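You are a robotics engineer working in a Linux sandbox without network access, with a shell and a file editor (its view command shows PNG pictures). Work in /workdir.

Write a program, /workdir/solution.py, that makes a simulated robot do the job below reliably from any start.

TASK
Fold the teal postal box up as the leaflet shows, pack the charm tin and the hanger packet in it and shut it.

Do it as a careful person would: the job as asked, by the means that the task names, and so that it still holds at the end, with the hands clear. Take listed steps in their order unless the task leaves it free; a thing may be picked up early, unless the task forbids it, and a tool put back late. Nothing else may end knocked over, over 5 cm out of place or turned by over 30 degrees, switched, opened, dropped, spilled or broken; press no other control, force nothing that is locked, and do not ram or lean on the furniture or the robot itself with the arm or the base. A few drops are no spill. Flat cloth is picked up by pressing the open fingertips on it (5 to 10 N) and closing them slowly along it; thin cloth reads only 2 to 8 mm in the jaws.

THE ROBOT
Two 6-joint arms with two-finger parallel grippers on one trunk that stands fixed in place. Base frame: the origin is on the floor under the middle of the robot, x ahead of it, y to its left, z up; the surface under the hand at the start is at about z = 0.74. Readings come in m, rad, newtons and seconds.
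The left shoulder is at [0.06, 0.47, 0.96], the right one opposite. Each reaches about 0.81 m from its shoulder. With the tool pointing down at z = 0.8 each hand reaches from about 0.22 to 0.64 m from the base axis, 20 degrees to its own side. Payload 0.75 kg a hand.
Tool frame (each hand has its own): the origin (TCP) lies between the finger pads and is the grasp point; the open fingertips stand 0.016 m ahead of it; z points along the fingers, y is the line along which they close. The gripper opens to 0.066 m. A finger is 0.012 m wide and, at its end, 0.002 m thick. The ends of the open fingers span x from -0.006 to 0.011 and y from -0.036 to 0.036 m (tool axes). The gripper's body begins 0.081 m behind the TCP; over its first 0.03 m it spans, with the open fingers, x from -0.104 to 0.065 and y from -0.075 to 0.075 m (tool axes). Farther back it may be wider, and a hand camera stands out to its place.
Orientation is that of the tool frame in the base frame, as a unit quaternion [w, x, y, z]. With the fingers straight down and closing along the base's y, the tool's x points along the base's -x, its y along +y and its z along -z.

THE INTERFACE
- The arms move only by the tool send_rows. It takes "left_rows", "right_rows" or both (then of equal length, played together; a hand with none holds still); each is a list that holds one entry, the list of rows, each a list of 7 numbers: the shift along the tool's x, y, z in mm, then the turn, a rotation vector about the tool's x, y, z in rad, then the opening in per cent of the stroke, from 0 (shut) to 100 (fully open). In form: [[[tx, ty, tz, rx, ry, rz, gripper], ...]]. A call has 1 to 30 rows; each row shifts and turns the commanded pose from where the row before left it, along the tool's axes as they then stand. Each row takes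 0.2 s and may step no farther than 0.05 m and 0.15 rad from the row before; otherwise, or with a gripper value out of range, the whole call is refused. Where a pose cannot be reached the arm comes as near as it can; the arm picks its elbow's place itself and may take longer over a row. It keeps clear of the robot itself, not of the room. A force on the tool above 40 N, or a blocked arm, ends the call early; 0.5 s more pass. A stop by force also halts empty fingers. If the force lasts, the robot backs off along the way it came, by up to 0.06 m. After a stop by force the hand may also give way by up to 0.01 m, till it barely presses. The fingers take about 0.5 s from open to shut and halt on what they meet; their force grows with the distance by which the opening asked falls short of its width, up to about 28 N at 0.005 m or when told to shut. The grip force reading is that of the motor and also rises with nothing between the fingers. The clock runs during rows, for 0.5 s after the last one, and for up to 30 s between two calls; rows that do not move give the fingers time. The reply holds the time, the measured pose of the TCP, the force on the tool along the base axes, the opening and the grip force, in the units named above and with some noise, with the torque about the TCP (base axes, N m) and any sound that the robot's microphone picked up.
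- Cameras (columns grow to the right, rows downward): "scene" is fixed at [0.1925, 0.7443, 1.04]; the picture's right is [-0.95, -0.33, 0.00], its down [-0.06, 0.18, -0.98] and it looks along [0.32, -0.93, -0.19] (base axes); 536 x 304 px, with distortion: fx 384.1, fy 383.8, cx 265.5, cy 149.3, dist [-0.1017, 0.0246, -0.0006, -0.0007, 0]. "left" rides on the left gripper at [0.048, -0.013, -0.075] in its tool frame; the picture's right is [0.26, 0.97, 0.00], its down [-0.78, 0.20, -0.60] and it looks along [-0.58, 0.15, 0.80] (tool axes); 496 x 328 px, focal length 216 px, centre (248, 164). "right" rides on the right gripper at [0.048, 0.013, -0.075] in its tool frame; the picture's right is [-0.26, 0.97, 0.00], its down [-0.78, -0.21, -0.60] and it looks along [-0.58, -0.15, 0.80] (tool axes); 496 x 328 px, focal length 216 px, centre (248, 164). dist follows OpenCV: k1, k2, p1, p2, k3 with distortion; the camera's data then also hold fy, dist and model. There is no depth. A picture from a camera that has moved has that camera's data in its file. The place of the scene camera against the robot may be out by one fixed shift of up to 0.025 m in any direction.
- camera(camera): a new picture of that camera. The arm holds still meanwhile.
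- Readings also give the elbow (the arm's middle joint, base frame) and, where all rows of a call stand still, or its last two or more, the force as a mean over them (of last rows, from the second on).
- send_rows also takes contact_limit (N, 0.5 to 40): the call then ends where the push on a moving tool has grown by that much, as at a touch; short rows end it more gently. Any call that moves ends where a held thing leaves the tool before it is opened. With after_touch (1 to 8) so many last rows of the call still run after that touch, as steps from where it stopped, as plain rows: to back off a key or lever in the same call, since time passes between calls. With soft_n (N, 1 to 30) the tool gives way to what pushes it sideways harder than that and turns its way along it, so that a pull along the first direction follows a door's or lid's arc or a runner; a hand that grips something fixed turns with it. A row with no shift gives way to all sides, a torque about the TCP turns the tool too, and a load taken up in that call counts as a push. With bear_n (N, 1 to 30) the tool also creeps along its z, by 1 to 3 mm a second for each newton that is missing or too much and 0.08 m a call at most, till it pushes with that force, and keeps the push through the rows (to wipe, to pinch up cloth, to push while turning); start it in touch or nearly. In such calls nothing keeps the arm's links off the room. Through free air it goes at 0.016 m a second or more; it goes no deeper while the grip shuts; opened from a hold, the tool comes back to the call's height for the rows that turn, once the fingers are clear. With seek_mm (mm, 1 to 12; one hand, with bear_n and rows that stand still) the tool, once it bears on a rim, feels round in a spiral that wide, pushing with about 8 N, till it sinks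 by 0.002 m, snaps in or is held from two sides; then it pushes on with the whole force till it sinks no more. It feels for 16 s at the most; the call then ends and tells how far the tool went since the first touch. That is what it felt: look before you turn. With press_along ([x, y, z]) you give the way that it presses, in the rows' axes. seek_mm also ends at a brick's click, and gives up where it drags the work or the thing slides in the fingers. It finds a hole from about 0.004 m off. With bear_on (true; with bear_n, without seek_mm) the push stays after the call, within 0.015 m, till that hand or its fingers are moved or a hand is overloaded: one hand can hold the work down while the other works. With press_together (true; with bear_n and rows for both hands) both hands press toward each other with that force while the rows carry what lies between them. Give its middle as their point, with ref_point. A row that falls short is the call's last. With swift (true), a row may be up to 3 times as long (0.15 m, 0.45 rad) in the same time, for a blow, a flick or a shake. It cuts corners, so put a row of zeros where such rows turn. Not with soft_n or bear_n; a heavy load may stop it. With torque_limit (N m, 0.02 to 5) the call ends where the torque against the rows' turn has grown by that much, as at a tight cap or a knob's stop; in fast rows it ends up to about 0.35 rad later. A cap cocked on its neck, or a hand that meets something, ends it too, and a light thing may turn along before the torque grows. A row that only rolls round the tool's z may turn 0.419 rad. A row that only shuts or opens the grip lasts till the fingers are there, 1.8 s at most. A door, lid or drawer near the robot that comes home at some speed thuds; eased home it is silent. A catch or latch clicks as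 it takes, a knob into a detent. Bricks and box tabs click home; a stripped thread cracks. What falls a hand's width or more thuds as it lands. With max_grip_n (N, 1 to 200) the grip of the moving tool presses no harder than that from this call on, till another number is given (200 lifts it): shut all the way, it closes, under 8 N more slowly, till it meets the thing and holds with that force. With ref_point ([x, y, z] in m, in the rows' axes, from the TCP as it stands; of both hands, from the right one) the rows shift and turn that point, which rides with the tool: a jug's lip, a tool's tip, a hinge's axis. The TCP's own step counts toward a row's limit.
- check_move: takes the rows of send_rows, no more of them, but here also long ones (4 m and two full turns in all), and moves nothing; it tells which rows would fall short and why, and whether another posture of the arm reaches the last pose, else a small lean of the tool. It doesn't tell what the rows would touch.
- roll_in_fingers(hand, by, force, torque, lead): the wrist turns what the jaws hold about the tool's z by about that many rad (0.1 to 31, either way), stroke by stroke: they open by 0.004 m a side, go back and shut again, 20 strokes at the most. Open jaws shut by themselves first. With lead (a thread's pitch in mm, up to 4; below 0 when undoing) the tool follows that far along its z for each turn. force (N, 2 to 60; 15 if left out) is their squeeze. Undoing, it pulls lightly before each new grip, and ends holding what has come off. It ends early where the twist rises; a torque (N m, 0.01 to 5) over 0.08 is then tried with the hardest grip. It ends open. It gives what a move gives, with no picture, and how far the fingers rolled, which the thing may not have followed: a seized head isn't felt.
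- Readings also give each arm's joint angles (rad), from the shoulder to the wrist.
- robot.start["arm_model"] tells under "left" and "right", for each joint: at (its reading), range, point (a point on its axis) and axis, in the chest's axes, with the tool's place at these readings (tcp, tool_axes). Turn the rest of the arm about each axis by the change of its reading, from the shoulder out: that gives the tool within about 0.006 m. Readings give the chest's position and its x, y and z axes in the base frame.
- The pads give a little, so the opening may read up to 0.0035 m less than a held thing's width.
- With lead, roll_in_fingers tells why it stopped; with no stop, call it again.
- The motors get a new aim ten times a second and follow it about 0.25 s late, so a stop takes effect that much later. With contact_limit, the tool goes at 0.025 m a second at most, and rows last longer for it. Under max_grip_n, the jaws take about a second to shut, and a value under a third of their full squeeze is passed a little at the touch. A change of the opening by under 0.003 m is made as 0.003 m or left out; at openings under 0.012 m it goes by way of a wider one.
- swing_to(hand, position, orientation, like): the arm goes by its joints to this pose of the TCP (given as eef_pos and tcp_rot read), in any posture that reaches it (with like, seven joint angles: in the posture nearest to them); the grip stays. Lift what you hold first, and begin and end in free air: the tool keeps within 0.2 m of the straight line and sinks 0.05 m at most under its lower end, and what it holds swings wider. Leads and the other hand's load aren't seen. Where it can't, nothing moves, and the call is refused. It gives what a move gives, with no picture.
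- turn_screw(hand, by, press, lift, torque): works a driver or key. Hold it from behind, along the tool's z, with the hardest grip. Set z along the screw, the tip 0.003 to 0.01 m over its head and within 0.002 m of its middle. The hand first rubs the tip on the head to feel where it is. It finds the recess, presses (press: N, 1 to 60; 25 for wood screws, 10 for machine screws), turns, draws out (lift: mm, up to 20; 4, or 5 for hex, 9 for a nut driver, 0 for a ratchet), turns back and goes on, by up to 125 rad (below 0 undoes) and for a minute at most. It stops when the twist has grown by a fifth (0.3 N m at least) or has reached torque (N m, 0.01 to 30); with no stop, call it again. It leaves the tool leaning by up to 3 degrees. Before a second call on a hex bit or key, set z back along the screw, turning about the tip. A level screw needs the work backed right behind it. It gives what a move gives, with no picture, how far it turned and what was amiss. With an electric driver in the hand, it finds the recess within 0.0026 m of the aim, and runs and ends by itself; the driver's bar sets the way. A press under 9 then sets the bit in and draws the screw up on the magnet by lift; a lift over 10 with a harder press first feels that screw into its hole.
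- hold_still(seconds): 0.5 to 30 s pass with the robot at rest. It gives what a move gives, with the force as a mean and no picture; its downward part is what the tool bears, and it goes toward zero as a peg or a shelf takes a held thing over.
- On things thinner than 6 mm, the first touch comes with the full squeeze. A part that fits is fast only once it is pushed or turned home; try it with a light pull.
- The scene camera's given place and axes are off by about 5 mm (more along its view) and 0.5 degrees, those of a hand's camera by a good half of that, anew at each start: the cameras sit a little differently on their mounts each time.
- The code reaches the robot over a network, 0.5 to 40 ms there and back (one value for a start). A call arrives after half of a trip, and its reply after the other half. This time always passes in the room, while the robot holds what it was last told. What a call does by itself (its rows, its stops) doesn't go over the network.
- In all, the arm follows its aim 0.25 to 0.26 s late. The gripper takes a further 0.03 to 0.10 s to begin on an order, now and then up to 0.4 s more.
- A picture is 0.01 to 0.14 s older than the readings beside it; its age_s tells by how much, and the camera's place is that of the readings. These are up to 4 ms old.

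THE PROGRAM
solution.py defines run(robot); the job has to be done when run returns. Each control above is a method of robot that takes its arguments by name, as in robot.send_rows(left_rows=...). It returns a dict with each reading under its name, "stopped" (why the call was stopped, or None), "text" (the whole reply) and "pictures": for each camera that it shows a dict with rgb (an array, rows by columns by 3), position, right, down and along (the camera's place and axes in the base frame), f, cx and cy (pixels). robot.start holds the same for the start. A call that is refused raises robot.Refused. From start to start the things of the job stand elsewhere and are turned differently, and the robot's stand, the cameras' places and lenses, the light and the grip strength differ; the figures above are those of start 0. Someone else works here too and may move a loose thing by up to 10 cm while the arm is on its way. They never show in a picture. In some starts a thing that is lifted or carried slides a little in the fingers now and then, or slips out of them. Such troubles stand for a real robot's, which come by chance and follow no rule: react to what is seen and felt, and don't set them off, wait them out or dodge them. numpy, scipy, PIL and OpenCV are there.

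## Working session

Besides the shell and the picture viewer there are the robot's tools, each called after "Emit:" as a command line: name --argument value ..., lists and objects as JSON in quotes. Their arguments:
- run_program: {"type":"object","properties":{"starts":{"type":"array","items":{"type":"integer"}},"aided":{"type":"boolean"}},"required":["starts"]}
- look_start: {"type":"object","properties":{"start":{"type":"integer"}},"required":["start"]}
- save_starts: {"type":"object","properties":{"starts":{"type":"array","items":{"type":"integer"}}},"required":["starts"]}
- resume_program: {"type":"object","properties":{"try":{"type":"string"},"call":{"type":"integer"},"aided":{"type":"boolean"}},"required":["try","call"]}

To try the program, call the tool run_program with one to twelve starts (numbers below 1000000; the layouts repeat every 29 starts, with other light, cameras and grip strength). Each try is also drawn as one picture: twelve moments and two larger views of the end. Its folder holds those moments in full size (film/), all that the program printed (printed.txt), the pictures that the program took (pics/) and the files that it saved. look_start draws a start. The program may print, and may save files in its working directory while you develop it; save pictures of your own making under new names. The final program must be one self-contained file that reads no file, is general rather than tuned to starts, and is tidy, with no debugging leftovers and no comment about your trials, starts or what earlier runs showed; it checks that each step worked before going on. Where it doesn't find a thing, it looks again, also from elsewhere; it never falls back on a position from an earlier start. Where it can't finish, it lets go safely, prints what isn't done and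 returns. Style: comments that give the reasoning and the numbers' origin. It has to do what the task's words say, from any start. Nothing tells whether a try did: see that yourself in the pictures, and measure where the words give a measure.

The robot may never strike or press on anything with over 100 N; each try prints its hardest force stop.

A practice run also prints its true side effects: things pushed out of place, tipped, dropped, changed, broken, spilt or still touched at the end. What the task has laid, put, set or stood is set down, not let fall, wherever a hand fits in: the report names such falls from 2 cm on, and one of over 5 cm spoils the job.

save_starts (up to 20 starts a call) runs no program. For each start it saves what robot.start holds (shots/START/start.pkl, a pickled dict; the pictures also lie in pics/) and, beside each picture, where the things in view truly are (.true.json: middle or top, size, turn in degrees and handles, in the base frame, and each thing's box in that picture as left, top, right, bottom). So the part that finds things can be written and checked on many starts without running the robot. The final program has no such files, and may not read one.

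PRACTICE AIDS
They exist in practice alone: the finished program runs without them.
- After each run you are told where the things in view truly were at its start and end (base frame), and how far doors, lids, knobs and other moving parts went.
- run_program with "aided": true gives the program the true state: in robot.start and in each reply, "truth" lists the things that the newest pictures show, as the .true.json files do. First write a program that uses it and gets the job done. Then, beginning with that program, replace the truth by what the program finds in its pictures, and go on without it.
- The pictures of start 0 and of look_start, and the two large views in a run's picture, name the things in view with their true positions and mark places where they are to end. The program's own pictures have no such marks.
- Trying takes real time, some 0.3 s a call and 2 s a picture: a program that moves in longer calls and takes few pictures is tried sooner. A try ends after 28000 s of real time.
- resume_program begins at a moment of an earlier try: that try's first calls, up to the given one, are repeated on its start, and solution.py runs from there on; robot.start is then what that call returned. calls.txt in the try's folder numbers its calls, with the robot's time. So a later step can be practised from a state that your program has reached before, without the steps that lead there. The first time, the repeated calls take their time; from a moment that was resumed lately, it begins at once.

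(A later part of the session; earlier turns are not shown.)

```bash
cd /workdir; cat src/d_rig.py src/e_room.py
```

```text
# ---------------------------------------------------------------- moving the arms
STROKE = 0.066
STIFFNESS = vec(100, 320, 240, 25, 130, 25)
SAG = np.radians([0, 1.05, 0.8, 4, 3, 0])


class Setback(Exception):
    """A step can't go on as planned; the hands back off and the program looks again."""


class Stopped(Setback):
    """The robot ended a move early."""


def between(a, b, s):
    return a[0] + (b[0] - a[0]) * s, a[1] @ expm(logm(a[1].T @ b[1]) * s)


def weight(hand, q):
    """The moment of the upper arm, the forearm and the hand about each joint, in m times their share of mass."""
    _, R, axes, points = fk(hand, q, True)
    links = (1, 0.5, points[1:3].mean(0)), (2, 1.0, points[2:4].mean(0)), (5, 1.3, points[3] + R[:, 2] * 0.08)
    return sum(mass * (np.cross(Z, middle - points) * axes).sum(1) * (np.arange(6) <= last) for last, mass, middle in links)


class Arm:
    def __init__(self, hand):
        self.hand = hand
        self.drag = np.zeros(3)
        self.bias = np.zeros(3)
        self.push = np.zeros(3)
        self.pushing = np.zeros(3)
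        self.unsure = True

    def trail(self):
        """How far each joint comes to rest from its command."""
        load = weight(self.hand, self.q)
        lag = SAG * load
        lag[:3] += self.bias + self.drag * np.radians([0.12, 0.33 + 0.4 * abs(load[1]), 0.38])
        return lag


class Rig:
    def __init__(self, robot):
        self.robot, self.reading, self.clicks = robot, robot.start, 0
        self.eyes = Eyes()
        self.arms = {h: Arm(h) for h in HANDS}
        for h, arm in self.arms.items():
            arm.width = self.width(h)
            self.resync(h)

    def read(self, hand):
        return np.array(self.reading[hand + "_eef_pos"]), from_quat(self.reading[hand + "_tcp_rot"])

    def joints(self, hand):
        return np.delete(self.reading[hand + "_joint angles"], 2)

    def width(self, hand):
        return self.reading[hand + "_grip_width"]

    def pose(self, hand):
        return self.eyes.true_pose(hand, *self.read(hand), self.joints(hand))

    def resync(self, hand):
        arm = self.arms[hand]
        arm.q, arm.aim, arm.unsure = self.joints(hand), self.pose(hand), True
        arm.drag, arm.bias, arm.push, arm.pushing = np.zeros((4, 3))
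        arm.command = fk(hand, arm.q - arm.trail())

    def restate(self, hand):
        """After a row fell short the robot's commanded pose isn't known; an absolute move makes it known again."""
        p, R = self.arms[hand].command
        try:
            self.reading = self.call("swing_to", hand=hand, position=p.tolist(), orientation=to_quat(R),
                                     like=list(self.reading[hand + "_joint angles"]))
            self.arms[hand].unsure = False
        except self.robot.Refused:
            pass

    def _command(self, hand, pose):
        """The pose to ask for so that the hand truly comes to rest at pose."""
        arm = self.arms[hand]
        q = min((wrap(ik(hand, *pose, flip)[0] - self.eyes.offsets(hand) - arm.q) for flip in (False, True)),
                key=lambda step: np.abs(step).sum()) + arm.q
        q[[3, 5]] = np.clip(q[[3, 5]], -3.03, 3.03)
        dq = q - arm.q
        arm.drag = np.clip(arm.drag - dq[:3] / 0.001, -1, 1)
        arm.bias = arm.bias * np.exp(-np.abs(dq[:5]).max() / 0.3)
        arm.q, arm.aim = q, pose
        q = q - arm.trail()
        change = arm.push - arm.pushing
        arm.pushing = arm.pushing + change * min(1, 3 / (np.linalg.norm(change) + 1e-9))
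        p, R, axes, points = fk(hand, q, True)
        q += np.cross(axes, p + R[:, 2] * 0.016 - points) @ arm.pushing / STIFFNESS
        return fk(hand, q)

    def play(self, paths, widths=None, pushes=None, **options):
        """Run the hands along lists of true poses, one row each."""
        count = len(next(iter(paths.values())))
        widths = {h: np.broadcast_to((widths or {}).get(h, self.arms[h].width), count) for h in paths}
        pushes = {h: np.broadcast_to((pushes or {}).get(h, self.arms[h].push), (count, 3)) for h in paths}
        extra = max(0, max(self.ramp(h) for h in paths) - count)
        pushes = {h: np.pad(f, ((0, extra), (0, 0)), "edge") for h, f in pushes.items()}
        paths = {h: path + path[-1:] * extra for h, path in paths.items()}
        widths = {h: np.pad(w, (0, extra), "edge") for h, w in widths.items()}
        count += extra
        for first in range(0, count, 30):
            rows = {}
            for h, path in paths.items():
                arm, out = self.arms[h], []
                for pose, arm.width, arm.push in list(zip(path, widths[h], pushes[h]))[first:first + 30]:
                    (p0, R0), (p1, R1) = arm.command, self._command(h, pose)
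                    need = max(np.linalg.norm(p1 - p0) / 0.049, np.linalg.norm(logm(R0.T @ R1)) / 0.149)
                    arm.command = p1, R1 = between((p0, R0), (p1, R1), 1 / max(1, need))
                    opening = np.clip(100 * arm.width / STROKE, 0, 100)
                    out.append([float(v) for v in (*(R0.T @ (p1 - p0) * 1000), *logm(R0.T @ R1), opening)])
                rows[h + "_rows"] = [out]
            self.reading = self.call("send_rows", **rows, **options)
            self.clicks += str(self.reading.get("heard")).count("click")
            why = self.reading["stopped"]
            if why or "out of reach" in self.reading["text"]:
                for h in paths:
                    self.resync(h)
                raise Stopped(why or "a pose was out of reach")

    def ramp(self, hand):
        return int(np.ceil(np.linalg.norm(self.arms[hand].push - self.arms[hand].pushing) / 3 - 1e-6))

    def bear(self, pushes):
        """Change the forces that the hands put on what they touch, without moving them."""
        for h, push in pushes.items():
            self.arms[h].push = push
        self.play({h: [self.arms[h].aim] for h in pushes})

    def call(self, name, **args):
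        return getattr(self.robot, name)(**args)

    def move(self, ways, step=0.025, turn=0.11, widths=None, rows=1, **options):
        """Go through each hand's list of poses in straight lines, at most step m and turn rad a row."""
        ways = {h: [self.arms[h].aim] + (w if isinstance(w, list) else [w]) for h, w in ways.items()}
        paths = {h: [] for h in ways}
        for i in range(len(next(iter(ways.values()))) - 1):
            count = max(rows, *(int(np.ceil(max(np.linalg.norm(w[i + 1][0] - w[i][0]) / step,
                                                np.linalg.norm(logm(w[i][1].T @ w[i + 1][1])) / turn)))
                                for w in ways.values()))
            for h, w in ways.items():
                paths[h] += [between(w[i], w[i + 1], (k + 1) / count) for k in range(count)]
        self.play(paths, widths, **options)

    def route(self, hand, pose):
        """Poses along the straight line in joint space, which stays clear of the wrist's singular stretch."""
        start, end = self.arms[hand].q + self.eyes.offsets(hand), ik(hand, *pose)[0]
        count = int(np.abs(end - start).max() / 0.25) + 2
        return [fk(hand, start + (end - start) * (k + 1) / count) for k in range(count)]

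    def travel(self, poses, widths=None, **options):
        for h in poses:
            if self.arms[h].unsure:
                self.restate(h)
        routes = {h: self.route(h, pose) for h, pose in poses.items()}
        count = max(len(r) for r in routes.values())
        self.move({h: r + r[-1:] * (count - len(r)) for h, r in routes.items()}, 0.035, 0.12, widths, **options)

    def error(self, hand):
        return tip_of(self.pose(hand)) - tip_of(self.arms[hand].aim)

    def force(self, hand):
        """The force that the fingertips put on what they touch, from how far the joints' springs are drawn."""
        p, R, axes, points = fk(hand, self.joints(hand), True)
        J = np.cross(axes, p + R[:, 2] * 0.016 - points)
        return self.arms[hand].pushing - np.linalg.solve((J.T / STIFFNESS) @ J, self.error(hand))

    def follow(self, hand, poses, widths, normals, force, most=18.0):
        """Push a panel round its crease. The crease's force is only roughly known and the arm is soft, so after
        each pose the push along the panel's normal is set to what the arm was found to bear."""
        arm = self.arms[hand]
        for k, (pose, width, normal) in enumerate(zip(poses, widths, normals)):
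            for _ in range(3):
                arm.push = normal * force
                self.move({hand: pose}, 0.006, widths={hand: width})
                force = np.clip(force + 0.7 * (self.force(hand) @ normal - force), 0, most)
                if self.error(hand) @ normal > -0.003:
                    break
            self.followed(hand, k)
            if self.error(hand) @ normal < -0.012:
                raise Setback("a panel doesn't give way")

    def followed(self, hand, k):
        pass

    def trim(self, hand):
        """In free air, what is left of the fingertips' error is made up by waist, shoulder and elbow."""
        arm = self.arms[hand]
        p, R, axes, points = fk(hand, self.joints(hand), True)
        off = np.linalg.solve(np.cross(axes[:3], tip_of((p, R)) - points[:3]).T, self.error(hand))
        arm.bias = np.clip(arm.bias + 0.7 * off, -0.012, 0.012)
        arm.drag = np.where(np.abs(off) > 0.001, np.sign(off), arm.drag)

    def settle(self, *hands, within=0.0013, tries=4):
        for _ in range(tries):
            off = [h for h in hands if np.linalg.norm(self.error(h)) > within]
            if not off:
                return True
            for h in off:
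                self.trim(h)
            self.play({h: [self.arms[h].aim] for h in off})
        return all(np.linalg.norm(self.error(h)) < 2 * within for h in hands)

    def grip(self, hand, width, **options):
        self.play({hand: [self.arms[hand].aim] * 2}, {hand: width}, **options)

    def look(self, camera):
        return View(camera, self.call("camera", camera=camera)["pictures"][camera], self.reading)


def tip_pose(point, R, width=0.0, side=0):
    """The tool pose that puts a fingertip's inner edge (side -1 or 1; 0: the shut pair's end) at point."""
    return point - R @ vec(0.0034, side * width / 2, 0.0161), R


def tip_of(pose, width=0.0, side=0):
    return pose[0] + pose[1] @ vec(0.0034, side * width / 2, 0.0161)


def lowest(R, width):
    """How far the fingers' lowest corner lies under the tool's origin."""
    return -min((finger(width, s, True) @ R[2]).min() for s in (-1, 1))


def lowest_of_tip(R):
    return -(R @ vec(0.0034, 0, 0.0161))[2]


# ---------------------------------------------------------------- room to move
LIMITS = np.array([[-3.05, -1.82, 0.035, -3.05, 0.2, -3.05], [3.05, 1.22, 3.1, 3.05, 2.2, 3.05]])
STAND = 0.165, 0.835


def hand_points(pose, width):
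    return pose[0] + np.vstack([BODY_SKIN, finger_skin(width)]) @ pose[1].T


def gap_to_box(points, box, skip=()):
    gaps = [1.0]
    for name, (R, t) in box.frames().items():
        if name in skip:
            continue
        panel, q = PANELS[name], (points - t) @ R
        aside = (q @ panel.normals.T - (panel.normals * panel.corners).sum(1)).max(1)
        gaps.append(np.hypot(np.maximum(aside, 0), q[:, 2]).min() - CARD / 2)
    return min(gaps)


def gap_to_stand(points):
    return np.maximum(points[:, 0] - STAND[0], points[:, 2] - STAND[1]).min()


def joint_margin(hand, pose):
    """Least distance of a joint from its end in rad; a nearly stretched arm counts as one at its end."""
    q, reach = ik(hand, *pose)
    return min((q - LIMITS[0]).min(), (LIMITS[1] - q).min(), (UPPER + FORE - reach) * 10)


def gap_between(points, others):
    return cKDTree(others).query(points)[0].min()


def touching(box, name, point, R, width, sides):
    """The tool pose in which these fingers touch the panel's outer face, their tip over point (u, v)."""
    panel, (A, t) = PANELS[name], box.frames()[name]
    p = tip_pose(box.on(name, *point), R, width, sides[0] if len(sides) == 1 else 0)[0]
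    q = (p + finger_skin(width, sides, 0.0015) @ R.T - t) @ A
    over = (q @ panel.normals.T <= (panel.normals * panel.corners).sum(1)).all(1)
    return p - A[:, 2] * (q[over, 2].max() + CARD / 2), R
```

```bash
cd /workdir; cat src/h_shift.py src/i_look.py src/j_job.py src/z_dev.py
```

```text
# ---------------------------------------------------------------- sliding the box about
def _press_places():
    places = {("base", 0, -10), ("back", 0, 80), ("lid", 0, 165)}
    for s, tag in ((1, "R"), (-1, "L")):
        places |= {("fear" + tag, s * 96, -72), ("bear" + tag, s * 96, 72), ("wing" + tag, s * 87, 150),
                   ("inner", s * 40, -118), ("flap", s * 40, 206)}
    return sorted(places)


DRAG = {h: frame(vec(0.1, SIGN[h] * 0.5, -1), x=vec(-1, -SIGN[h], 0)) for h in HANDS}


class Sliding(Work):
    def way_to(self, goal):
        """The blank's poses on the way to goal. It turns about its own middle and keeps off the leaflet's foot."""
        turn = wrap(goal.x[5] - self.box.x[5])
        start, end = self.box.at(0, 42, 0), goal.at(0, 42, 0)
        count = int(max(np.linalg.norm(end - start) / 0.03, abs(turn) / 0.17)) + 1
        stages = [self.box]
        for s in np.arange(1, count + 1) / count:
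            stage = self.box.copy()
            stage.x[5] += turn * s
            stage.x[:2] += (start + (end - start) * s - stage.at(0, 42, 0))[:2]
            stage.x[:2] -= self.site.leaflet[1][:2] * max(0, 0.012 - self.site.gap_to_leaflet(stage.corners()))
            stages.append(stage)
        return stages

    def plan_slide(self, stages):
        """The two places to bear on that take the blank farthest along its way, and that part of the way."""
        flat = self.flat_panels()
        places = [(u, v) for name, u, v in _press_places() if name in flat]
        reach = {}
        for h, place in product(HANDS, places):
            reach[h, place] = 0
            for stage in stages:
                point = stage.at(*place, 2.8)
                if point[0] < 0.28 or self.site.inside(point) < 0.015 \
                        or self.clearance(h, [(tip_pose(point, DRAG[h]), stage, 0.0)], flat) < 0.003:
                    break
                reach[h, place] += 1
        best = None
        for pair in permutations(places, 2):
            apart = np.array([stage.at(*pair[0], 0) - stage.at(*pair[1], 0) for stage in stages])
            n = min(reach["left", pair[0]], reach["right", pair[1]], (list(apart[:, 1] > 0.07) + [False]).index(False))
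            length = np.linalg.norm(apart[0])
            if n > 1 and length > 0.08 and (best is None or n + length > best[0]):
                best = n + length, dict(zip(HANDS, pair)), stages[:n]
        if best is None:
            raise Setback("no two places on the blank are in reach")
        return best[1:]

    def slide(self, goal):
        """Drag the blank toward the pose goal with a finger of each hand bearing on it."""
        rig = self.rig
        places, stages = self.plan_slide(self.way_to(goal))
        self.approach({h: tip_pose(self.box.at(*places[h], 2.8), DRAG[h]) for h in HANDS}, dict.fromkeys(HANDS, 0.0))
        for h in HANDS:
            self.press(h, self.box.at(*places[h], 2.8), DRAG[h], 0.0, 9)
        tips = {h: self.box.local(tip_of(rig.pose(h))) for h in HANDS}
        for self.box in stages[1:]:
            ways = {h: tip_pose(self.box.at(*tips[h]), DRAG[h]) for h in HANDS}
            for h in HANDS:
                rig.arms[h].push = -Z * 9 + unit(ways[h][0] - rig.arms[h].aim[0]) * 5
            rig.move(ways, 0.006)
        for h in HANDS:
            rig.arms[h].aim = rig.pose(h)[0], DRAG[h]
            self.release(h, 0.09)

    def drag(self, goal):
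        """Take the finished tray by its double front wall and slide it to the pose goal."""
        rig, hand = self.rig, self.front_hand

        def stage(box, camera):
            return tip_pose(box.at(0, -51, 22), frame(-Z, x=X * camera @ rz(wrap(box.x[5] - goal.x[5])).T)), box, 0.03

        camera = self.choose((-1, 1), lambda c: self.clearance(hand, [stage(self.box, c), stage(goal, c)], ("front", "top", "inner")))
        self.approach({hand: stage(self.box, camera)[0]}, {hand: 0.03})
        rig.move({hand: stage(self.box, camera)[0]}, 0.012)
        rig.grip(hand, 0.0, max_grip_n=15)
        rig.move({hand: stage(goal, camera)[0]}, 0.01, 0.05)
        rig.grip(hand, 0.03)
        self.box = goal
        self.withdraw(hand)


# ---------------------------------------------------------------- looking
class Looking(Work):
    def views(self, cameras):
        views = [self.rig.look(camera) for camera in cameras]
        for view in views:
            self.rig.eyes.mask(view)
        return views

    def overview(self):
        """Pictures of the whole table from over the leaflet's top."""
        views = []
        for tilt, width in ((-20, STROKE), (-5, 0.03), (10, STROKE), (25, STROKE)):
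            self.rig.travel({h: (vec(0.30, -SIGN[h] * 0.17, 1.06), rot(Y, -tilt) @ DOWN) for h in HANDS}, dict.fromkeys(HANDS, width))
            views += self.views(HANDS)
        return views + self.views(["scene"])

    def look_pose(self, hand, target, toward, distance, heading=0.0):
        """The camera this far from target, which it sees 12 degrees off the fingers' line, clear of the fingers."""
        R = frame(-toward, y=rot(Z, heading) @ Y) @ ry(np.radians(12))
        return target + unit(toward) * distance - R @ self.rig.eyes.mount(hand)[0], R

    def close_views(self, hand):
        """Eight pictures of the blank from low down in unlike postures, which tell the joints' offsets apart."""
        rig, random, side, views = self.rig, np.random.default_rng(0), -SIGN[hand], []
        rig.travel({self.other(hand): (vec(0.28, -side * 0.3, 1.06), DOWN)})
        for _ in range(400):
            target = self.box.at(0, 42, 0) + vec(*random.uniform(-0.06, 0.06, 2), 0)
            toward = vec(random.uniform(-0.7, 0.4), side * random.uniform(-0.1, 0.9), 1)
            pose = self.look_pose(hand, target, toward, random.uniform(0.17, 0.28), -side * random.uniform(-20, 130))
            if len(views) < 8 and joint_margin(hand, pose) > 0.2 and all(
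                    self.room(hand, step, STROKE) > 0.012 and step[0][2] > TABLE + 0.075 for step in rig.route(hand, pose)[::-1]):
                rig.travel({hand: pose}, {hand: STROKE})
                views += self.views([hand])
        return views

    def survey(self):
        """Find the blank, the table and the things, and calibrate arms and cameras on the blank's known outline."""
        rig, eyes = self.rig, self.rig.eyes
        views = self.overview()
        for hand in HANDS:
            eyes.fit_mount(hand, [view for view in views if view.camera == hand])
        for _ in range(3):
            for view in views:
                eyes.mask(view)
            self.box = eyes.fit(views, search_blank(views)[1], spread(0.02, 5), (25, 18, 12, 8), (0.004, 0.02), True)
            self.box = eyes.fit(views, self.box, spread(0.02, 5), learn=True)
            if self.box.match > 0.7:
                self.site = Site(views, self.box)
                close = self.close_views("left") + self.close_views("right")
                self.box = eyes.fit(views + close, self.box, spread(0.02, 5), (18, 12, 8, 5, 3, 2, 2), learn=True)
                self.surveyed(views + close)
                if self.box.match > 0.85:
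                    self.site = Site(views, self.box)
                    for thing in self.things:
                        self.search(thing, views[:-1])
                    return
            eyes.x = eyes.mean.copy()
            views = self.overview()
        raise Unfinished("finding the blank")

    def search(self, thing, views, near=None, half=(0.24, 0.5), least=0.6):
        def allowed(points):
            return self.site.inside(points) > -0.01

        floor = TABLE + (CARD if near is not None and self.packed(thing) else 0)
        score, place, turn = search_thing(thing, views, (0.42, 0) if near is None else near, half, allowed, floor)
        if score > least:
            thing.place, thing.turn = place, turn
        self.searched(thing, score, place, turn)
        return score > least

    def find(self, thing):
        """Make sure that the thing's place is known."""
        if thing.place is None and not self.search(thing, self.overview()[:-1], least=0.5):
            raise Setback("the %s isn't to be seen" % thing.name)
        return thing

    def spot(self, thing, hand):
        """The thing's place as the hand over it sees it."""
        views = self.views([hand])
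        if not self.search(thing, views, thing.place, 0.03, 0.5):
            thing.place = None
            raise Setback("the %s isn't where it was" % thing.name)

    def look_round(self):
        views = []
        for ahead, toward in ((0.03, (-0.45, 0.5)), (-0.03, (0.1, 0.45))):
            target = self.box.at(0, 35, 15) + X * ahead
            poses = {}
            for h in HANDS:
                options = [self.look_pose(h, target, vec(toward[0] - back, -SIGN[h] * toward[1], 1), 0.30) for back in np.arange(0, 0.8, 0.1)]
                poses[h] = max(options, key=lambda pose: min(self.room(h, pose, STROKE), 0.015))
            self.rig.travel(poses, dict.fromkeys(HANDS, STROKE))
            views += self.views(HANDS)
        return views + self.views(["scene"])

    def inspect(self):
        self.look_round()

    def glance(self, hands):
        self.views(hands)


# ---------------------------------------------------------------- the whole job
class Unfinished(Exception):
    """The job can't be finished."""


class Job(Looking, Folding, Sliding, Packing):
    def achieve(self, what, done, step, tries=4, enough=None):
        """Repeat step, looking at the box after each go, until done."""
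        for _ in range(tries):
            if done():
                return
            try:
                step()
            except Setback as setback:
                print("%s: %s" % (what, setback))
                self.recover()
            self.inspect()
        if not (enough or done)():
            raise Unfinished(what)

    def clear(self, stages):
        for thing in self.things:
            def out_of_the_way():
                return thing.place is not None and (self.packed(thing) and self.rolled()
                                                    or self.in_the_way(thing.outline(thing.place, thing.turn), stages).max() < 0)
            self.achieve("moving the %s aside" % thing.name, out_of_the_way, lambda: self.park(self.find(thing), stages), 6)

    def bring(self, x, lid_y, within=0.01):
        """Slide the box to where the arms reach what the next step needs."""
        def off():
            goal = self.placed(x, lid_y)
            return max(np.linalg.norm((goal.x - self.box.x)[:2] * [1, 0.6]) / within, abs(wrap(goal.x[5] - self.box.x[5])) / 0.07)

        def step():
            goal = self.placed(x, lid_y)
            self.clear(self.way_to(goal))
            (self.drag if self.rolled() else self.slide)(self.placed(x, lid_y))

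        self.achieve("sliding the box into reach", lambda: off() < 1, step, 9, lambda: off() < 2.5)
        self.clear([self.box])

    def fold(self, what, done, place, step, **options):
        def placed_step():
            self.bring(*place)
            step()
        self.achieve("folding " + what, done, placed_step, **options)

    def rolled(self):
        return self.box["front"] > 80 and self.box["top"] + self.box["inner"] > 160

    def settle_on_a_place(self):
        """Choose which arm takes the lid, and where along y the fingers have table under them all round the box."""
        self.orient(self.box.x[5])

        def margin(middle):
            self.middle = middle
            fingers = [self.placed(x, 0).at(self.flip * a, v, 0) for x, a, v in
                       ((0.345, 125, 0), (0.396, -125, 0), (0.38, 0, -148), (0.396, 60, 235), (0.396, 104, 171))]
            return min(self.site.inside(np.array(fingers)).min(), 0.025) - abs(middle) / 10

        self.middle = max(np.linspace(-0.1, 0.1, 21), key=margin)

    def work(self):
        def side_is_up(tag, least=86):
            return self.box["side" + tag] > least or self.box["fear" + tag] > 45

        def leaf_is(name, least):
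            return lambda: self.box[name] > least or self.box["back"] > 15

        self.fold("the lid", lambda: self.box["lid"] + self.box["back"] > 6.5, (0.345, 0), self.set_lid, tries=6)
        for tag, x in ((self.far, 0.345), (self.near, 0.4)):
            self.fold("a side", lambda: side_is_up(tag), (x, 0), lambda: self.fold_side(tag), enough=lambda: side_is_up(tag, 78))
        for end, tag in product(("fear", "bear"), (self.far, self.near)):
            self.fold("an ear", lambda: 70 < self.box[end + tag] < 112, (0.384, 0, 0.012), lambda: self.fold_ear(end, tag))
        self.fold("the front wall", lambda: self.box["front"] > 40, (0.378, 0, 0.025), self.raise_front)
        self.fold("the inner wall", self.rolled, (0.378, 0, 0.03), self.roll_over)
        for tag, x in ((self.far, 0.362), (self.near, 0.395)):
            self.fold("a wing", leaf_is("wing" + tag, 89), (x, -0.06, 0.012), lambda: self.fold_leaf("wing" + tag),
                      enough=leaf_is("wing" + tag, 85))
        self.fold("the flap", leaf_is("flap", 55), (0.385, -0.06, 0.02), lambda: self.fold_leaf("flap", 120))
        self.fold("the back wall", lambda: self.box["back"] > 15, (0.385, -0.06, 0.02), self.raise_back)
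        for thing in self.things:
            self.achieve("packing the " + thing.name, lambda: self.packed(thing), lambda: self.pack(self.find(thing)), 8)
        self.fold("the lid shut", lambda: self.box["back"] > 78 and self.box["back"] + self.box["lid"] > 172, (0.385, -0.06, 0.025), self.shut)


import pickle, time
CHEAT = True
_print = print
def print(*a):
    _print(*a)
    if 'runs' in os.getcwd(): log('!!', *a)
LOUD = [1]; STEPS = [999]
def draw(view, box, scale=2, name=None, gamma=0.8, crop=None):
    im = cv2.resize((255 * (view.rgb[..., ::-1] / 255.) ** gamma).astype('u1'), None, fx=scale, fy=scale, interpolation=cv2.INTER_CUBIC)
    if box is not None:
        fr = box.frames()
        Rs = np.array([f[0] for f in fr.values()])[EDGE_PANEL]; ts = np.array([f[1] for f in fr.values()])[EDGE_PANEL]
        P = ts + np.einsum("nij,nj->ni", Rs, EDGE_POINT)
        vis = cast(fr, view.t, P - view.t)[1] > 1 - 0.006 / np.linalg.norm(P - view.t, axis=1)
        vis &= (P - view.t) @ view.R[:, 2] > 0.01
        for q in view.project(P[vis]): cv2.circle(im, tuple(np.clip((q + .5) * scale, -1e4, 1e4).astype(int)), 1, (0, 0, 255), -1)
    if name: cv2.imwrite(name, im)
    return im
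TRUTH_NAMES = {'right side': 'sideR', 'left side': 'sideL', 'right front ear': 'fearR', 'left front ear': 'fearL', 'right back ear': 'bearR', 'left back ear': 'bearL',
  'front wall': 'front', 'wall top': 'top', 'inner wall': 'inner', 'back wall': 'back', 'lid': 'lid', 'lid flap': 'flap', 'right lid wing': 'wingR', 'left lid wing': 'wingL'}
def truth_box(truth, old=None):
    T = {t['name']: t for t in truth or []}
    b = T.get('teal postal box')
    box = old.copy() if old is not None else Box(0, 0, 0)
    if b:
        box.x[:2] = b['centre'][:2]; box.x[5] = np.radians(b['yaw']); box.tilt = b.get('tilt'); box.z = b['centre'][2]
    box.seen = []
    for k, n in TRUTH_NAMES.items():
        if 'teal postal box ' + k in T: box[n] = T['teal postal box ' + k]['now']; box.seen.append(n)
    return box
import os, copy
np.set_printoptions(precision=1, suppress=True, linewidth=200)
class DevRig(Rig):
    """counts calls, keeps truth, saves checkpoints for resume_program"""
    def __init__(self, robot):
        self.n = 0; self.truth = robot.start.get('truth'); self.views = []; self.tb = None; self.things = {}
        Rig.__init__(self, robot)
    def call(self, name, **args):
        self.n += 1
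        r = getattr(self.robot, name)(**args)
        self.truth = r.get('truth', self.truth)
        if self.truth: self.tb = truth_box(self.truth, self.tb); self.things.update({t['name']: t for t in self.truth if 'box' not in t['name']})
        if name != 'camera':
            with open('log.pkl', 'ab') as f:
                pickle.dump((self.n, {k: v for k, v in r.items() if k not in ('pictures', 'truth')}, plain(self.arms)), f)
            ex = [l for l in r['text'].split('\n') if not l.startswith(('left_', 'right_', 'chest', 'time_s')) and 'joints allow' not in l and 'stops so far' not in l]
            if ex or r['stopped']: log('  #%d' % self.n, [e[:150] for e in ex])
        return r
    def look(self, camera):
        r = self.call("camera", camera=camera)
        rd = {k: v for k, v in self.reading.items() if k not in ('pictures', 'truth')}
        pickle.dump((camera, r['pictures'][camera], rd, self.eyes.x.copy(), None if self.tb is None else self.tb.x), open('v%04d.pkl' % self.n, 'wb'))
        v = View(camera, r['pictures'][camera], self.reading); v.n = self.n
        return v
    def followed(self, hand, k):
        if k % 3 == 0 and LOUD[0] > 1: self.look(hand); log('     k%d #%d e%s push%s' % (k, self.n, self.error(hand) * 1e3, self.arms[hand].push.round()), delta(self))
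    def checkpoint(self, tag, **extra):
        d = {k: v for k, v in self.__dict__.items() if k not in ('robot', 'reading', 'views')}
        pickle.dump((plain(d), plain(extra)), open('ck_%s.pkl' % tag, 'wb'))
    def restore(self, path):
        d, extra = pickle.load(open('/workdir/runs/' + path, 'rb'))
        self.__dict__.update(unplain(d))
        for a in self.arms.values():
            for k, v in Arm(a.hand).__dict__.items(): a.__dict__.setdefault(k, v)
        return unplain(extra)
def plain(o):
    if isinstance(o, dict): return {k: plain(v) for k, v in o.items()}
    if isinstance(o, (list, tuple)): return type(o)(plain(v) for v in o)
    if type(o).__name__ in globals() and hasattr(o, '__dict__') and not isinstance(o, type): return {'__cls__': type(o).__name__, 'd': plain(o.__dict__)}
    return o
def unplain(o):
    if isinstance(o, dict):
        if '__cls__' in o:
            x = object.__new__(globals()[o['__cls__']]); x.__dict__.update(unplain(o['d'])); return x
        return {k: unplain(v) for k, v in o.items()}
    if isinstance(o, (list, tuple)): return type(o)(unplain(v) for v in o)
    return o
class DevJob(Job):
    def note(self, tag, hands=HANDS):
        if not LOUD[0]: return
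        g = self.rig
        if LOUD[0] > 1: g.look(hands[0])
        out = '%-7s#%d' % (tag, g.n)
        for h in hands:
            A = rz(self.box.x[5]) * [self.flip, 1, 1]
            out += ' %s %s e%s F%s' % ('F' if h == self.front_hand else 'L', self.local(tip_of(g.pose(h))), g.error(h) @ A * 1e3, (g.force(h) @ A).round().astype(int))
        log(out, delta(g) if LOUD[0] > 1 else '')
    def chosen(self, score, option):
        log('  chose', option, '%.3f' % score)
    def surveyed(self, views):
        log('surveyed', self.box, '%.2f' % self.box.match, '| true', self.rig.tb, [v.matched * 10 // max(1, v.expected) for v in views])
        log('  site', [(round(float(a), 2), round(np.degrees(np.arctan2(n[1], n[0]))), round(float(d), 3)) for a, n, d in self.site.edges + [self.site.leaflet]])
    def searched(self, thing, score, place, turn):
        t = self.rig.things.get(thing.name)
        log('  %s #%d %.2f' % (thing.name, self.rig.n, score), place[:2] * 1e3, '%.0f' % np.degrees(turn), '' if t is None else 'err %s %.0f z%.3f' % ((place[:2] - t['centre'][:2]) * 1e3, t['yaw'] % 180, t['centre'][2]))
    def look_round(self):
        vs = Job.look_round(self)
        with open('looks.pkl', 'ab') as f: pickle.dump(([v.n for v in vs], self.box.x.copy(), None if self.rig.tb is None else self.rig.tb.x.copy()), f)
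        return vs
    def glance(self, hands):
        n = self.rig.n + 1; Job.glance(self, hands)
        with open('glances.pkl', 'ab') as f: pickle.dump((list(range(n, self.rig.n + 1)), self.box.x.copy(), None if self.rig.tb is None else self.rig.tb.x.copy()), f)
    def inspect(self):
        if CHEAT:
            vs = self.look_round(); self.box = self.box.copy(); self.box.x[5:] = self.rig.tb.x[5:]; self.box.x[:2] = self.rig.tb.x[:2]
            self.box = self.rig.eyes.fit(vs, self.box, spread(0.004, 1.5)); log('  fit', (self.box.x[:2] - self.rig.tb.x[:2]) * 1e3, '%.1f m%.2f' % (np.degrees(self.box.x[5] - self.rig.tb.x[5]), self.box.match))
        else: Job.inspect(self)
        log('  inspect #%d' % self.rig.n, delta(self.rig) if self.rig.tb is not None else self.box)
        self.save('%d' % self.rig.n)
    def achieve(self, what, done, step, *a, **k):
        def loud():
            log('==', what, '#%d' % self.rig.n); STEPS[0] -= 1
            if STEPS[0] < 0: raise Unfinished('dev limit')
            step()
        Job.achieve(self, what, done, loud, *a, **k)
    def save(self, tag):
        self.rig.checkpoint(tag, **{k: v for k, v in self.__dict__.items() if k != 'rig'})
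def log(*a):
    with open('log.txt', 'a') as f: f.write(' '.join(str(x) for x in a).replace('np.float64', '') + '\n')
def whole(robot, path=None):
    if path: g, j = resume(robot, path)
    else: g = DevRig(robot); j = DevJob(g)
    try:
        if not path: j.survey(); j.settle_on_a_place(); log('middle', j.middle, 'flip', j.flip); j.save('%d' % g.n)
        j.work(); print('DONE')
    except Unfinished as u: print('UNFINISHED', u)
def resume(robot, path):
    g = DevRig(robot); j = DevJob(g); j.__dict__.update(g.restore(path))
    return g, j
def delta(g):
    """what changed in the truth since it was last printed"""
    b = g.tb
    if b is None: return ''
    old = getattr(g, 'said', Box(0, 0, 0)); out = ''
    if np.abs(b.x[:2] - old.x[:2]).max() > 0.0015 or abs(np.sin(b.x[5] - old.x[5])) > 0.02: out = '(%.3f %.3f %.0f) ' % (*b.x[:2], np.degrees(b.x[5])); old.x[:6] = b.x[:6]
    for n in HINGES:
        if abs(b[n] - old[n]) > 1.2: out += '%s=%.0f ' % (n, b[n]); old[n] = b[n]
    g.said = old
    return out + ('tilt%s' % b.tilt if getattr(b, 'tilt', 0) else '')
```

```bash
cd /workdir; cat src/c_see.py; cut -c1-170 runs/063_start10/log.txt | tail -60
```

```text
# ---------------------------------------------------------------- pictures
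def sample(image, xy):
    return ndimage.map_coordinates(image, [xy[..., 1], xy[..., 0]], order=1, cval=np.nan)


class View:
    """One picture with the readings that belong to it."""

    def __init__(self, camera, picture, reading):
        self.camera = camera
        self.rgb = np.asarray(picture["rgb"])
        self.size = self.rgb.shape[1::-1]
        self.focal = vec(picture["f"], picture.get("fy", picture["f"]))
        self.centre = vec(picture["cx"], picture["cy"])
        self.dist = np.asarray(picture.get("dist", np.zeros(5)), float)
        axes = np.column_stack([picture["right"], picture["down"], picture["along"]])
        self.given = np.array(picture["position"], float), Rotation.from_matrix(axes).as_matrix()
        self.arms = {h: (np.array(reading[h + "_eef_pos"]), from_quat(reading[h + "_tcp_rot"]),
                         np.delete(reading[h + "_joint angles"], 2), reading[h + "_grip_width"]) for h in HANDS}
        self.smooth = smooth = cv2.GaussianBlur(self.rgb.astype(np.float32), (0, 0), 0.6)
        self.light = smooth.sum(-1)
        self.teal = (smooth[..., 1] + 0.5 * smooth[..., 2] - 1.5 * smooth[..., 0]) / (self.light + 30)
        self.t, self.R = self.given
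        self.slip = np.zeros(6)

    def project(self, points, t=None, R=None):
        q = (points - (self.t if t is None else t)) @ (self.R if R is None else R)
        xy = q[..., :2] / np.maximum(q[..., 2:], 1e-3)
        if self.dist.any():
            k1, k2, p1, p2, _ = self.dist
            x, y = xy[..., 0], xy[..., 1]
            r2 = np.minimum(x * x + y * y, 1.5)
            k = 1 + k1 * r2 + k2 * r2 * r2
            xy = np.stack([x * k + 2 * p1 * x * y + p2 * (r2 + 2 * x * x),
                           y * k + p1 * (r2 + 2 * y * y) + 2 * p2 * x * y], -1)
        return xy * self.focal + self.centre

    def rays(self, pixels):
        seen = (np.asarray(pixels, float) - self.centre) / self.focal
        xy = seen
        for _ in range(5 if self.dist.any() else 0):
            r2 = (xy * xy).sum(-1, keepdims=True)
            xy = seen / (1 + self.dist[0] * r2 + self.dist[1] * r2 * r2)
        return np.concatenate([xy, np.ones_like(xy[..., :1])], -1) @ self.R.T

    def on_plane(self, pixels, z):
        d = self.rays(pixels)
        return self.t + d * ((z - self.t[2]) / np.minimum(d[..., 2:], -1e-6))


def nominal_mount(hand):
    s = -SIGN[hand]
    along = unit(vec(-0.5762, s * 0.153, 0.8028))
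    right = vec(s * 0.2563, 0.9666, 0)
    right = unit(right - along * (right @ along))
    return vec(0.048, -s * 0.0125, -0.075), np.column_stack([right, np.cross(along, right), along])


def find_step(image, xy, normal, reach, usable=None, rising=False):
    """Strongest fall of image along each normal within reach px: offset, size, level before and after."""
    ks = np.arange(-reach - 2.0, reach + 2.01, 0.5)
    line = xy[:, None] + normal[:, None] * ks[None, :, None]
    values = sample(image, line) * (-1 if rising else 1)
    if usable is not None:
        values[~(sample(usable, line) > 0.99)] = np.nan
    fall = np.nan_to_num(values[:, :-8] - values[:, 8:])
    j = (fall * (1 - 0.25 * np.abs(ks[4:-4]) / reach)).argmax(1)
    part = np.take_along_axis(values, j[:, None] + np.arange(9), 1)
    size = np.nan_to_num(part[:, 0] - part[:, -1])
    share = np.clip((part - part[:, -1:]) / np.maximum(size, 1e-6)[:, None], 0, 1)
    offset = ks[j] + 0.5 * (share.sum(1) - 0.5)
    size[np.isnan(offset)] = 0
    return np.nan_to_num(offset), size, np.nan_to_num(part[:, 0]), np.nan_to_num(part[:, -1])


class Eyes:
    """Joint offsets and camera mounts of this start, and the fit of the box model to pictures."""
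    ARM = {"left": 0, "right": 12}
    SCENE, COUNT = 24, 30

    def __init__(self):
        self.x, self.mean = np.zeros((2, self.COUNT))
        arm = np.r_[np.radians([2, 1, 1, 5, 2, 3]), [0.003] * 3, [0.004] * 3]
        self.info = np.diag(1 / np.r_[arm, arm, [0.015] * 3, [0.008] * 3] ** 2)

    def offsets(self, hand):
        return self.x[self.ARM[hand]:][:6]

    def mount(self, hand):
        t, R = nominal_mount(hand)
        x = self.x[self.ARM[hand] + 6:][:6]
        return t + x[:3], expm(x[3:]) @ R

    def true_pose(self, hand, p, R, q):
        p0, R0 = fk(hand, q)
        p1, R1 = fk(hand, q + self.offsets(hand))
        turn = R1 @ R0.T
        return p1 + turn @ (p - p0), turn @ R

    def place(self, view):
        """Set the view's camera pose; return how it shifts and turns with each unknown (6 x COUNT)."""
        J = np.zeros((6, self.COUNT))
        if view.camera == "scene":
            x = self.x[self.SCENE:]
            t, R = view.given[0] + x[:3], expm(x[3:]) @ view.given[1]
            J[:, self.SCENE:] = np.eye(6)
        else:
            h, i = view.camera, self.ARM[view.camera]
            p, Rt = self.true_pose(h, *view.arms[h][:3])
            tm, Rm = self.mount(h)
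            t, R = p + Rt @ tm, Rt @ Rm
            _, _, axes, points = fk(h, view.arms[h][2] + self.offsets(h), True)
            J[:3, i:i + 6], J[3:, i:i + 6] = np.cross(axes, t - points).T, axes.T
            J[:3, i + 6:i + 9], J[3:, i + 9:i + 12] = Rt, Rt
        view.t, view.R = t + view.slip[:3], expm(view.slip[3:]) @ R
        return J

    def mask(self, view):
        """1 where the picture isn't covered by the robot's own fingers or hands."""
        self.place(view)
        free = np.ones(view.rgb.shape[:2], np.float32)
        for h in HANDS:
            p, R = self.true_pose(h, *view.arms[h][:3])
            parts = [finger(view.arms[h][3], s, True) for s in (-1, 1)]
            if h != view.camera:
                parts += HAND_BODY
            for part in parts:
                if h == view.camera:
                    tm, Rm = self.mount(h)
                    hulls = [view.project(part[k], tm, Rm) for k in (slice(0, 8), slice(4, 12), slice(8, 16))]
                    grow = 3
                else:
                    world = p + part @ R.T
                    if ((world - view.t) @ view.R[:, 2]).min() < 0.01:
                        continue
                    hulls, grow = [view.project(world)], 5
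                for xy in hulls:
                    hull = cv2.convexHull(np.clip(xy, -5000, 5000).round().astype(np.int32))
                    cv2.fillConvexPoly(free, hull, 0)
                    cv2.polylines(free, [hull], True, 0, grow)
        view.free = free

    def fit_mount(self, hand, views):
        """The fingers' dark outline tells where the camera sits on its hand."""
        i = self.ARM[hand] + 6
        prior = np.diag(self.info)[i:i + 6].copy()
        for reach in (16, 10, 6, 4, 3, 3):
            t, R = self.mount(hand)
            rows, errors = [], []
            for view in views:
                bright = np.log(view.light + 30)
                for side in (-1, 1):
                    corners = finger(view.arms[hand][3], side)
                    xy = view.project(corners, t, R)
                    hull = cv2.convexHull(xy.astype(np.float32), returnPoints=False)[:, 0]
                    for a, b in np.sort(np.column_stack([hull, np.roll(hull, -1)])):
                        if a > 3 or np.linalg.norm(xy[a] - xy[b]) < 5:
                            continue
                        s = np.linspace(0.25, 0.75, 4) if b < 4 else np.linspace(0.03, 0.85, 10)
                        points = corners[a] + np.outer(s, corners[b] - corners[a])
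                        n = unit((xy[b] - xy[a])[::-1] * [1, -1])
                        n = np.tile(n * np.sign(n @ (xy[a] - xy.mean(0))), (len(s), 1))
                        at = view.project(points, t, R)
                        rough, size, _, _ = find_step(bright, at, n, reach, rising=True)
                        fine = find_step(view.light, at + n * rough[:, None], n, 1, rising=True)[0]
                        g = pixel_gradient(view, points, n, t, R)
                        rows.append(-np.hstack([g, np.cross(points - t, g)])[size > 0.6])
                        errors.append((rough + fine)[size > 0.6])
            A, e = np.vstack(rows), np.concatenate(errors)
            step = np.zeros(6)
            for _ in range(6):
                w = 1 / (1 + ((e - A @ step) / max(0.5, reach / 5)) ** 2) / len(views) / 0.3
                H = (A.T * w) @ A
                step = np.linalg.solve(H + np.diag(prior), (A.T * w) @ e - prior * self.x[i:i + 6])
            self.x[i:i + 6] += step
        self.info[i:i + 6, i:i + 6] += H
        self.mean[i:i + 6] = self.x[i:i + 6]

    def outline(self, view, box, reach):
        """Compare the box's outline with the picture: offsets in px and their derivatives."""
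        frames = box.frames()
        Rs = np.array([f[0] for f in frames.values()])[EDGE_PANEL]
        ts = np.array([f[1] for f in frames.values()])[EDGE_PANEL]
        mid = ts + np.einsum("nij,nj->ni", Rs, EDGE_POINT)
        along = np.einsum("nij,nj->ni", Rs, EDGE_ALONG)
        out = np.einsum("nij,nj->ni", Rs, EDGE_OUT)
        across = np.cross(mid - view.t, along)
        across *= np.sign((across * out).sum(1))[:, None]
        across /= np.linalg.norm(across, axis=1)[:, None]
        points = mid + Rs[:, :, 2] * (np.sign((across * Rs[:, :, 2]).sum(1)) * CARD / 2)[:, None]
        depth = (points - view.t) @ view.R[:, 2]
        xy = view.project(points)
        k = np.flatnonzero((depth > 0.02) & (xy > 2).all(1) & (xy < np.array(view.size) - 3).all(1))
        k = k[sample(view.free, xy[k]) > 0.99]
        n = (view.project(points[k] + along[k] * 1e-3) - xy[k])[:, ::-1] * [1, -1]
        n /= np.linalg.norm(n, axis=1)[:, None] + 1e-12
        n *= np.sign(((view.project(points[k] + across[k] * 1e-3) - xy[k]) * n).sum(1))[:, None]
        clear = np.ones(len(k), bool)
        for gap in (1.0, 3.5):
            clear &= cast(frames, view.t, view.rays(xy[k] + n * gap))[0] < 0
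        k, n = k[clear], n[clear]
        offset, size, inside, outside = find_step(view.teal, xy[k], n, reach, view.free)
        good = (size > 0.15) & (inside > 0.1) & (outside < 0.05)
        expected = len(k)
        k, n, offset = k[good], n[good], offset[good]
        g = pixel_gradient(view, points[k], n, view.t, view.R)
        by_camera = -np.hstack([g, np.cross(points[k] - view.t, g)])
        by_box = np.zeros((len(k), len(box.x)))
        by_box[:, :3], by_box[:, 3:6] = g, np.cross(points[k] - box.x[:3], g)
        for j, name in enumerate(HINGES):
            R, t = frames[name]
            lever = points[k] - (t + R @ PANELS[name].hinge)
            by_box[:, 6 + j] = np.cross(lever, g) @ (R @ PANELS[name].axis) * MOVES[EDGE_PANEL[k], j]
        view.edges = xy[k], n, offset, expected
        return offset, by_camera, by_box

    def fit(self, views, box, spread, reaches=(8, 5, 3, 2, 2), slip=(0.0005, 0.0015), learn=False):
        """Fit box (and, with learn, the calibration) to the views; spread: the prior's sigmas for box.x."""
        start, start_x = box.x.copy(), (self.mean if learn else self.x).copy()
        box = box.copy()
        nb, nc = len(box.x), self.COUNT
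        prior = np.zeros((nb + nc + 6 * len(views),) * 2)
        prior[:nb, :nb] = np.diag(1 / np.asarray(spread) ** 2)
        prior[nb:nb + nc, nb:nb + nc] = self.info * (1 if learn else 1e6)
        prior[nb + nc:, nb + nc:] = np.diag(np.tile(np.repeat(1 / np.square(slip), 3), len(views)))
        for view in views:
            self.mask(view)
        for reach in reaches:
            blocks, errors = [], []
            for i, view in enumerate(views):
                J = self.place(view)
                e, by_camera, by_box = self.outline(view, box, reach)
                A = np.zeros((len(e), len(prior)))
                A[:, :nb], A[:, nb:nb + nc] = by_box, by_camera @ J
                A[:, nb + nc + 6 * i:][:, :6] = by_camera
                blocks.append(A)
                errors.append(e)
            A, e = np.vstack(blocks), np.concatenate(errors)
            now = np.concatenate([box.x - start, self.x - start_x] + [view.slip for view in views])
            step = np.zeros(len(prior))
            for scale in np.array([1.5, 1, 0.6, 0.4, 0.3]) * max(reach, 2):
                w = 1 / (1 + ((e - A @ step) / scale) ** 2) ** 2
                H = (A.T * w) @ A + prior
                step = np.linalg.solve(H, (A.T * w) @ e - prior @ now)
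            box.x += step[:nb]
            self.x += step[nb:nb + nc]
            for i, view in enumerate(views):
                view.slip = view.slip + step[nb + nc + 6 * i:][:6]
        cov = np.linalg.inv(H)
        box.sigma = np.sqrt(np.diag(cov)[:nb])
        for view in views:
            self.place(view)
            view.matched = int((np.abs(self.outline(view, box, 2)[0]) < 1.2).sum())
            view.expected = view.edges[3]
        box.match = sum(v.matched for v in views) / max(1, sum(v.expected for v in views))
        return box


def pixel_gradient(view, points, normals, t, R):
    """How many px each point's image moves along its normal for a metre of the point's motion."""
    base = view.project(points, t, R)
    return np.column_stack([((view.project(points + d * 1e-4, t, R) - base) * normals).sum(1) for d in np.eye(3)]) * 1e4


def spread(shift=0.003, yaw=1.0, others=0.01, **creases):
    """Prior sigmas: metres for the place on the table, degrees for yaw and creases."""
    return np.r_[shift, shift, 1e-4, 1e-3, 1e-3, np.radians([yaw] + [creases.get(n, others) for n in HINGES])]
== folding the lid #133
  chose (0, -1) 0.043
  chose ((0, 10), 35, 0, -90) 0.021
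loaded #148 L [  1.8 200.2   3.5] e[ 1.9 -0.9  0.5] F[ -2 -11  -4] (0.352 -0.001 -176) 
lifted #151 L [  2.  164.2  98.4] e[  0.2 -11.9   4.1] F[-5 -3 -1] back=2 lid=42 flap=4 
  fit [ 3.2 -2.5] -0.8 m0.94
  inspect #162 (0.350 0.003 -175) back=-0 lid=18 flap=1 
== folding a side #162
== sliding the box into reach #162
  fit [ 3.1 -2.5] -0.8 m0.93
  inspect #188 (0.338 0.004 180) 
  chose (30, -1) 0.010
  chose ((10, 30), 35, 0, -45) 0.011
rocked #201 F [ 99.8 -17.3  16.6] e[ 2.9 -2.3  1. ] F[  0   1 -10] L [  0.6 139.1   6.6] e[ 0.6 -0.9  0.4] F[ -1   1 -13] back=-2 lid=11 tilt10
under  #204 F [ 86.6 -19.8  17.2] e[ 2.6 -4.9  0.4] F[  0   4 -11] tilt10
let go #208 F [ 86.4 -19.9  17.1] e[ 2.5 -4.9  0.3] F[  0   5 -11] (0.336 0.004 -179) lid=15 
held   #214 F [ 86.2 -20.   17.1] e[ 2.3 -5.1  0.3] F[  0   5 -12] L [ 9.6 32.   7.2] e[-0.4  2.   0.4] F[  3  -5 -25] (0.334 0.001 -179) back=0 
loaded #216 F [ 84.5 -18.9  17.3] e[ 0.5 -4.   0.5] F[-5  5 -9] 
lifted #218 F [53.3 -9.7 28.2] e[-24.    9.2  -7.1] F[ 0 -1  1] 
!! folding a side: the finger has slipped off the card's edge
  fit [ 3.5 -2.8] -0.4 m0.93
  inspect #227 (0.331 -0.016 -179) 
== folding a side #227
== sliding the box into reach #227
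  fit [ 2.9 -3.4] -0.1 m0.93
  inspect #253 (0.343 0.004 -180) lid=17 
  chose (30, -1) 0.010
  chose ((10, 30), 35, 0, -45) 0.011
rocked #266 F [ 99.5 -15.6  16.7] e[ 2.5 -0.7  1.2] F[-1  0 -9] L [ -0.8 140.7   6.6] e[-0.8  0.7  0.4] F[  2  -2 -17] (0.343 0.002 -179) back=-2 lid=12 tilt10
under  #269 F [ 85.8 -18.6  17. ] e[ 1.9 -3.6  0.1] F[ -1   3 -10] tilt10
let go #273 F [ 85.8 -18.7  17.1] e[ 1.8 -3.7  0.2] F[  0   4 -11] (0.340 0.003 -178) lid=15 
held   #279 F [ 85.6 -18.8  16.9] e[ 1.7 -3.8  0. ] F[  0   4 -11] L [ 9.1 32.7  6.8] e[-0.9  2.7  0.1] F[  4  -7 -26] (0.338 0.000 -178) back=0 
loaded #281 F [ 83.9 -17.9  17.6] e[-0.1 -2.9  0.7] F[-5  5 -9] 
lifted #283 F [53.6 -8.1 27.6] e[-23.8   9.8  -7.8] F[-1 -2  3] 
!! folding a side: the finger has slipped off the card's edge
  fit [ 3.2 -3.2] -0.8 m0.93
  inspect #292 (0.336 -0.016 -178) 
== folding a side #292
== sliding the box into reach #292
  fit [ 3.7 -2.8] -0.6 m0.93
  inspect #318 (0.342 0.004 -179) lid=17 
  chose (30, -1) 0.011
  chose ((10, 30), 35, 0, -45) 0.011
rocked #331 F [ 98.  -16.9  16.6] e[ 1.1 -1.9  1.1] F[  1   3 -12] L [  0.9 139.7   6.5] e[ 0.9 -0.3  0.3] F[ -1   1 -13] (0.343 0.003 -177) back=-2 lid=12 tilt10
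under  #334 F [ 86.4 -19.   17.1] e[ 2.4 -4.   0.3] F[ -1   4 -11] tilt10
let go #338 F [ 86.2 -19.2  17.1] e[ 2.2 -4.2  0.4] F[  0   4 -11] (0.340 0.003 -177) lid=15 
held   #344 F [ 86.  -19.4  16.9] e[ 2.1 -4.4  0.2] F[  0   4 -11] L [ 9.  31.5  7.1] e[-1.   1.5  0.4] F[  3  -5 -24] (0.339 0.001 -177) back=0 
loaded #346 F [ 84.6 -18.9  17.2] e[ 0.6 -3.9  0.5] F[-5  5 -9] (0.339 -0.001 -177) 
lifted #348 F [52.6 -9.6 26.9] e[-24.8   9.2  -8.4] F[-1 -2  3] 
!! folding a side: the finger has slipped off the card's edge
  fit [ 3.6 -2.5] -0.4 m0.92
  inspect #357 (0.336 -0.018 -177) lid=16 
== folding a side #357
!! UNFINISHED dev limit
```

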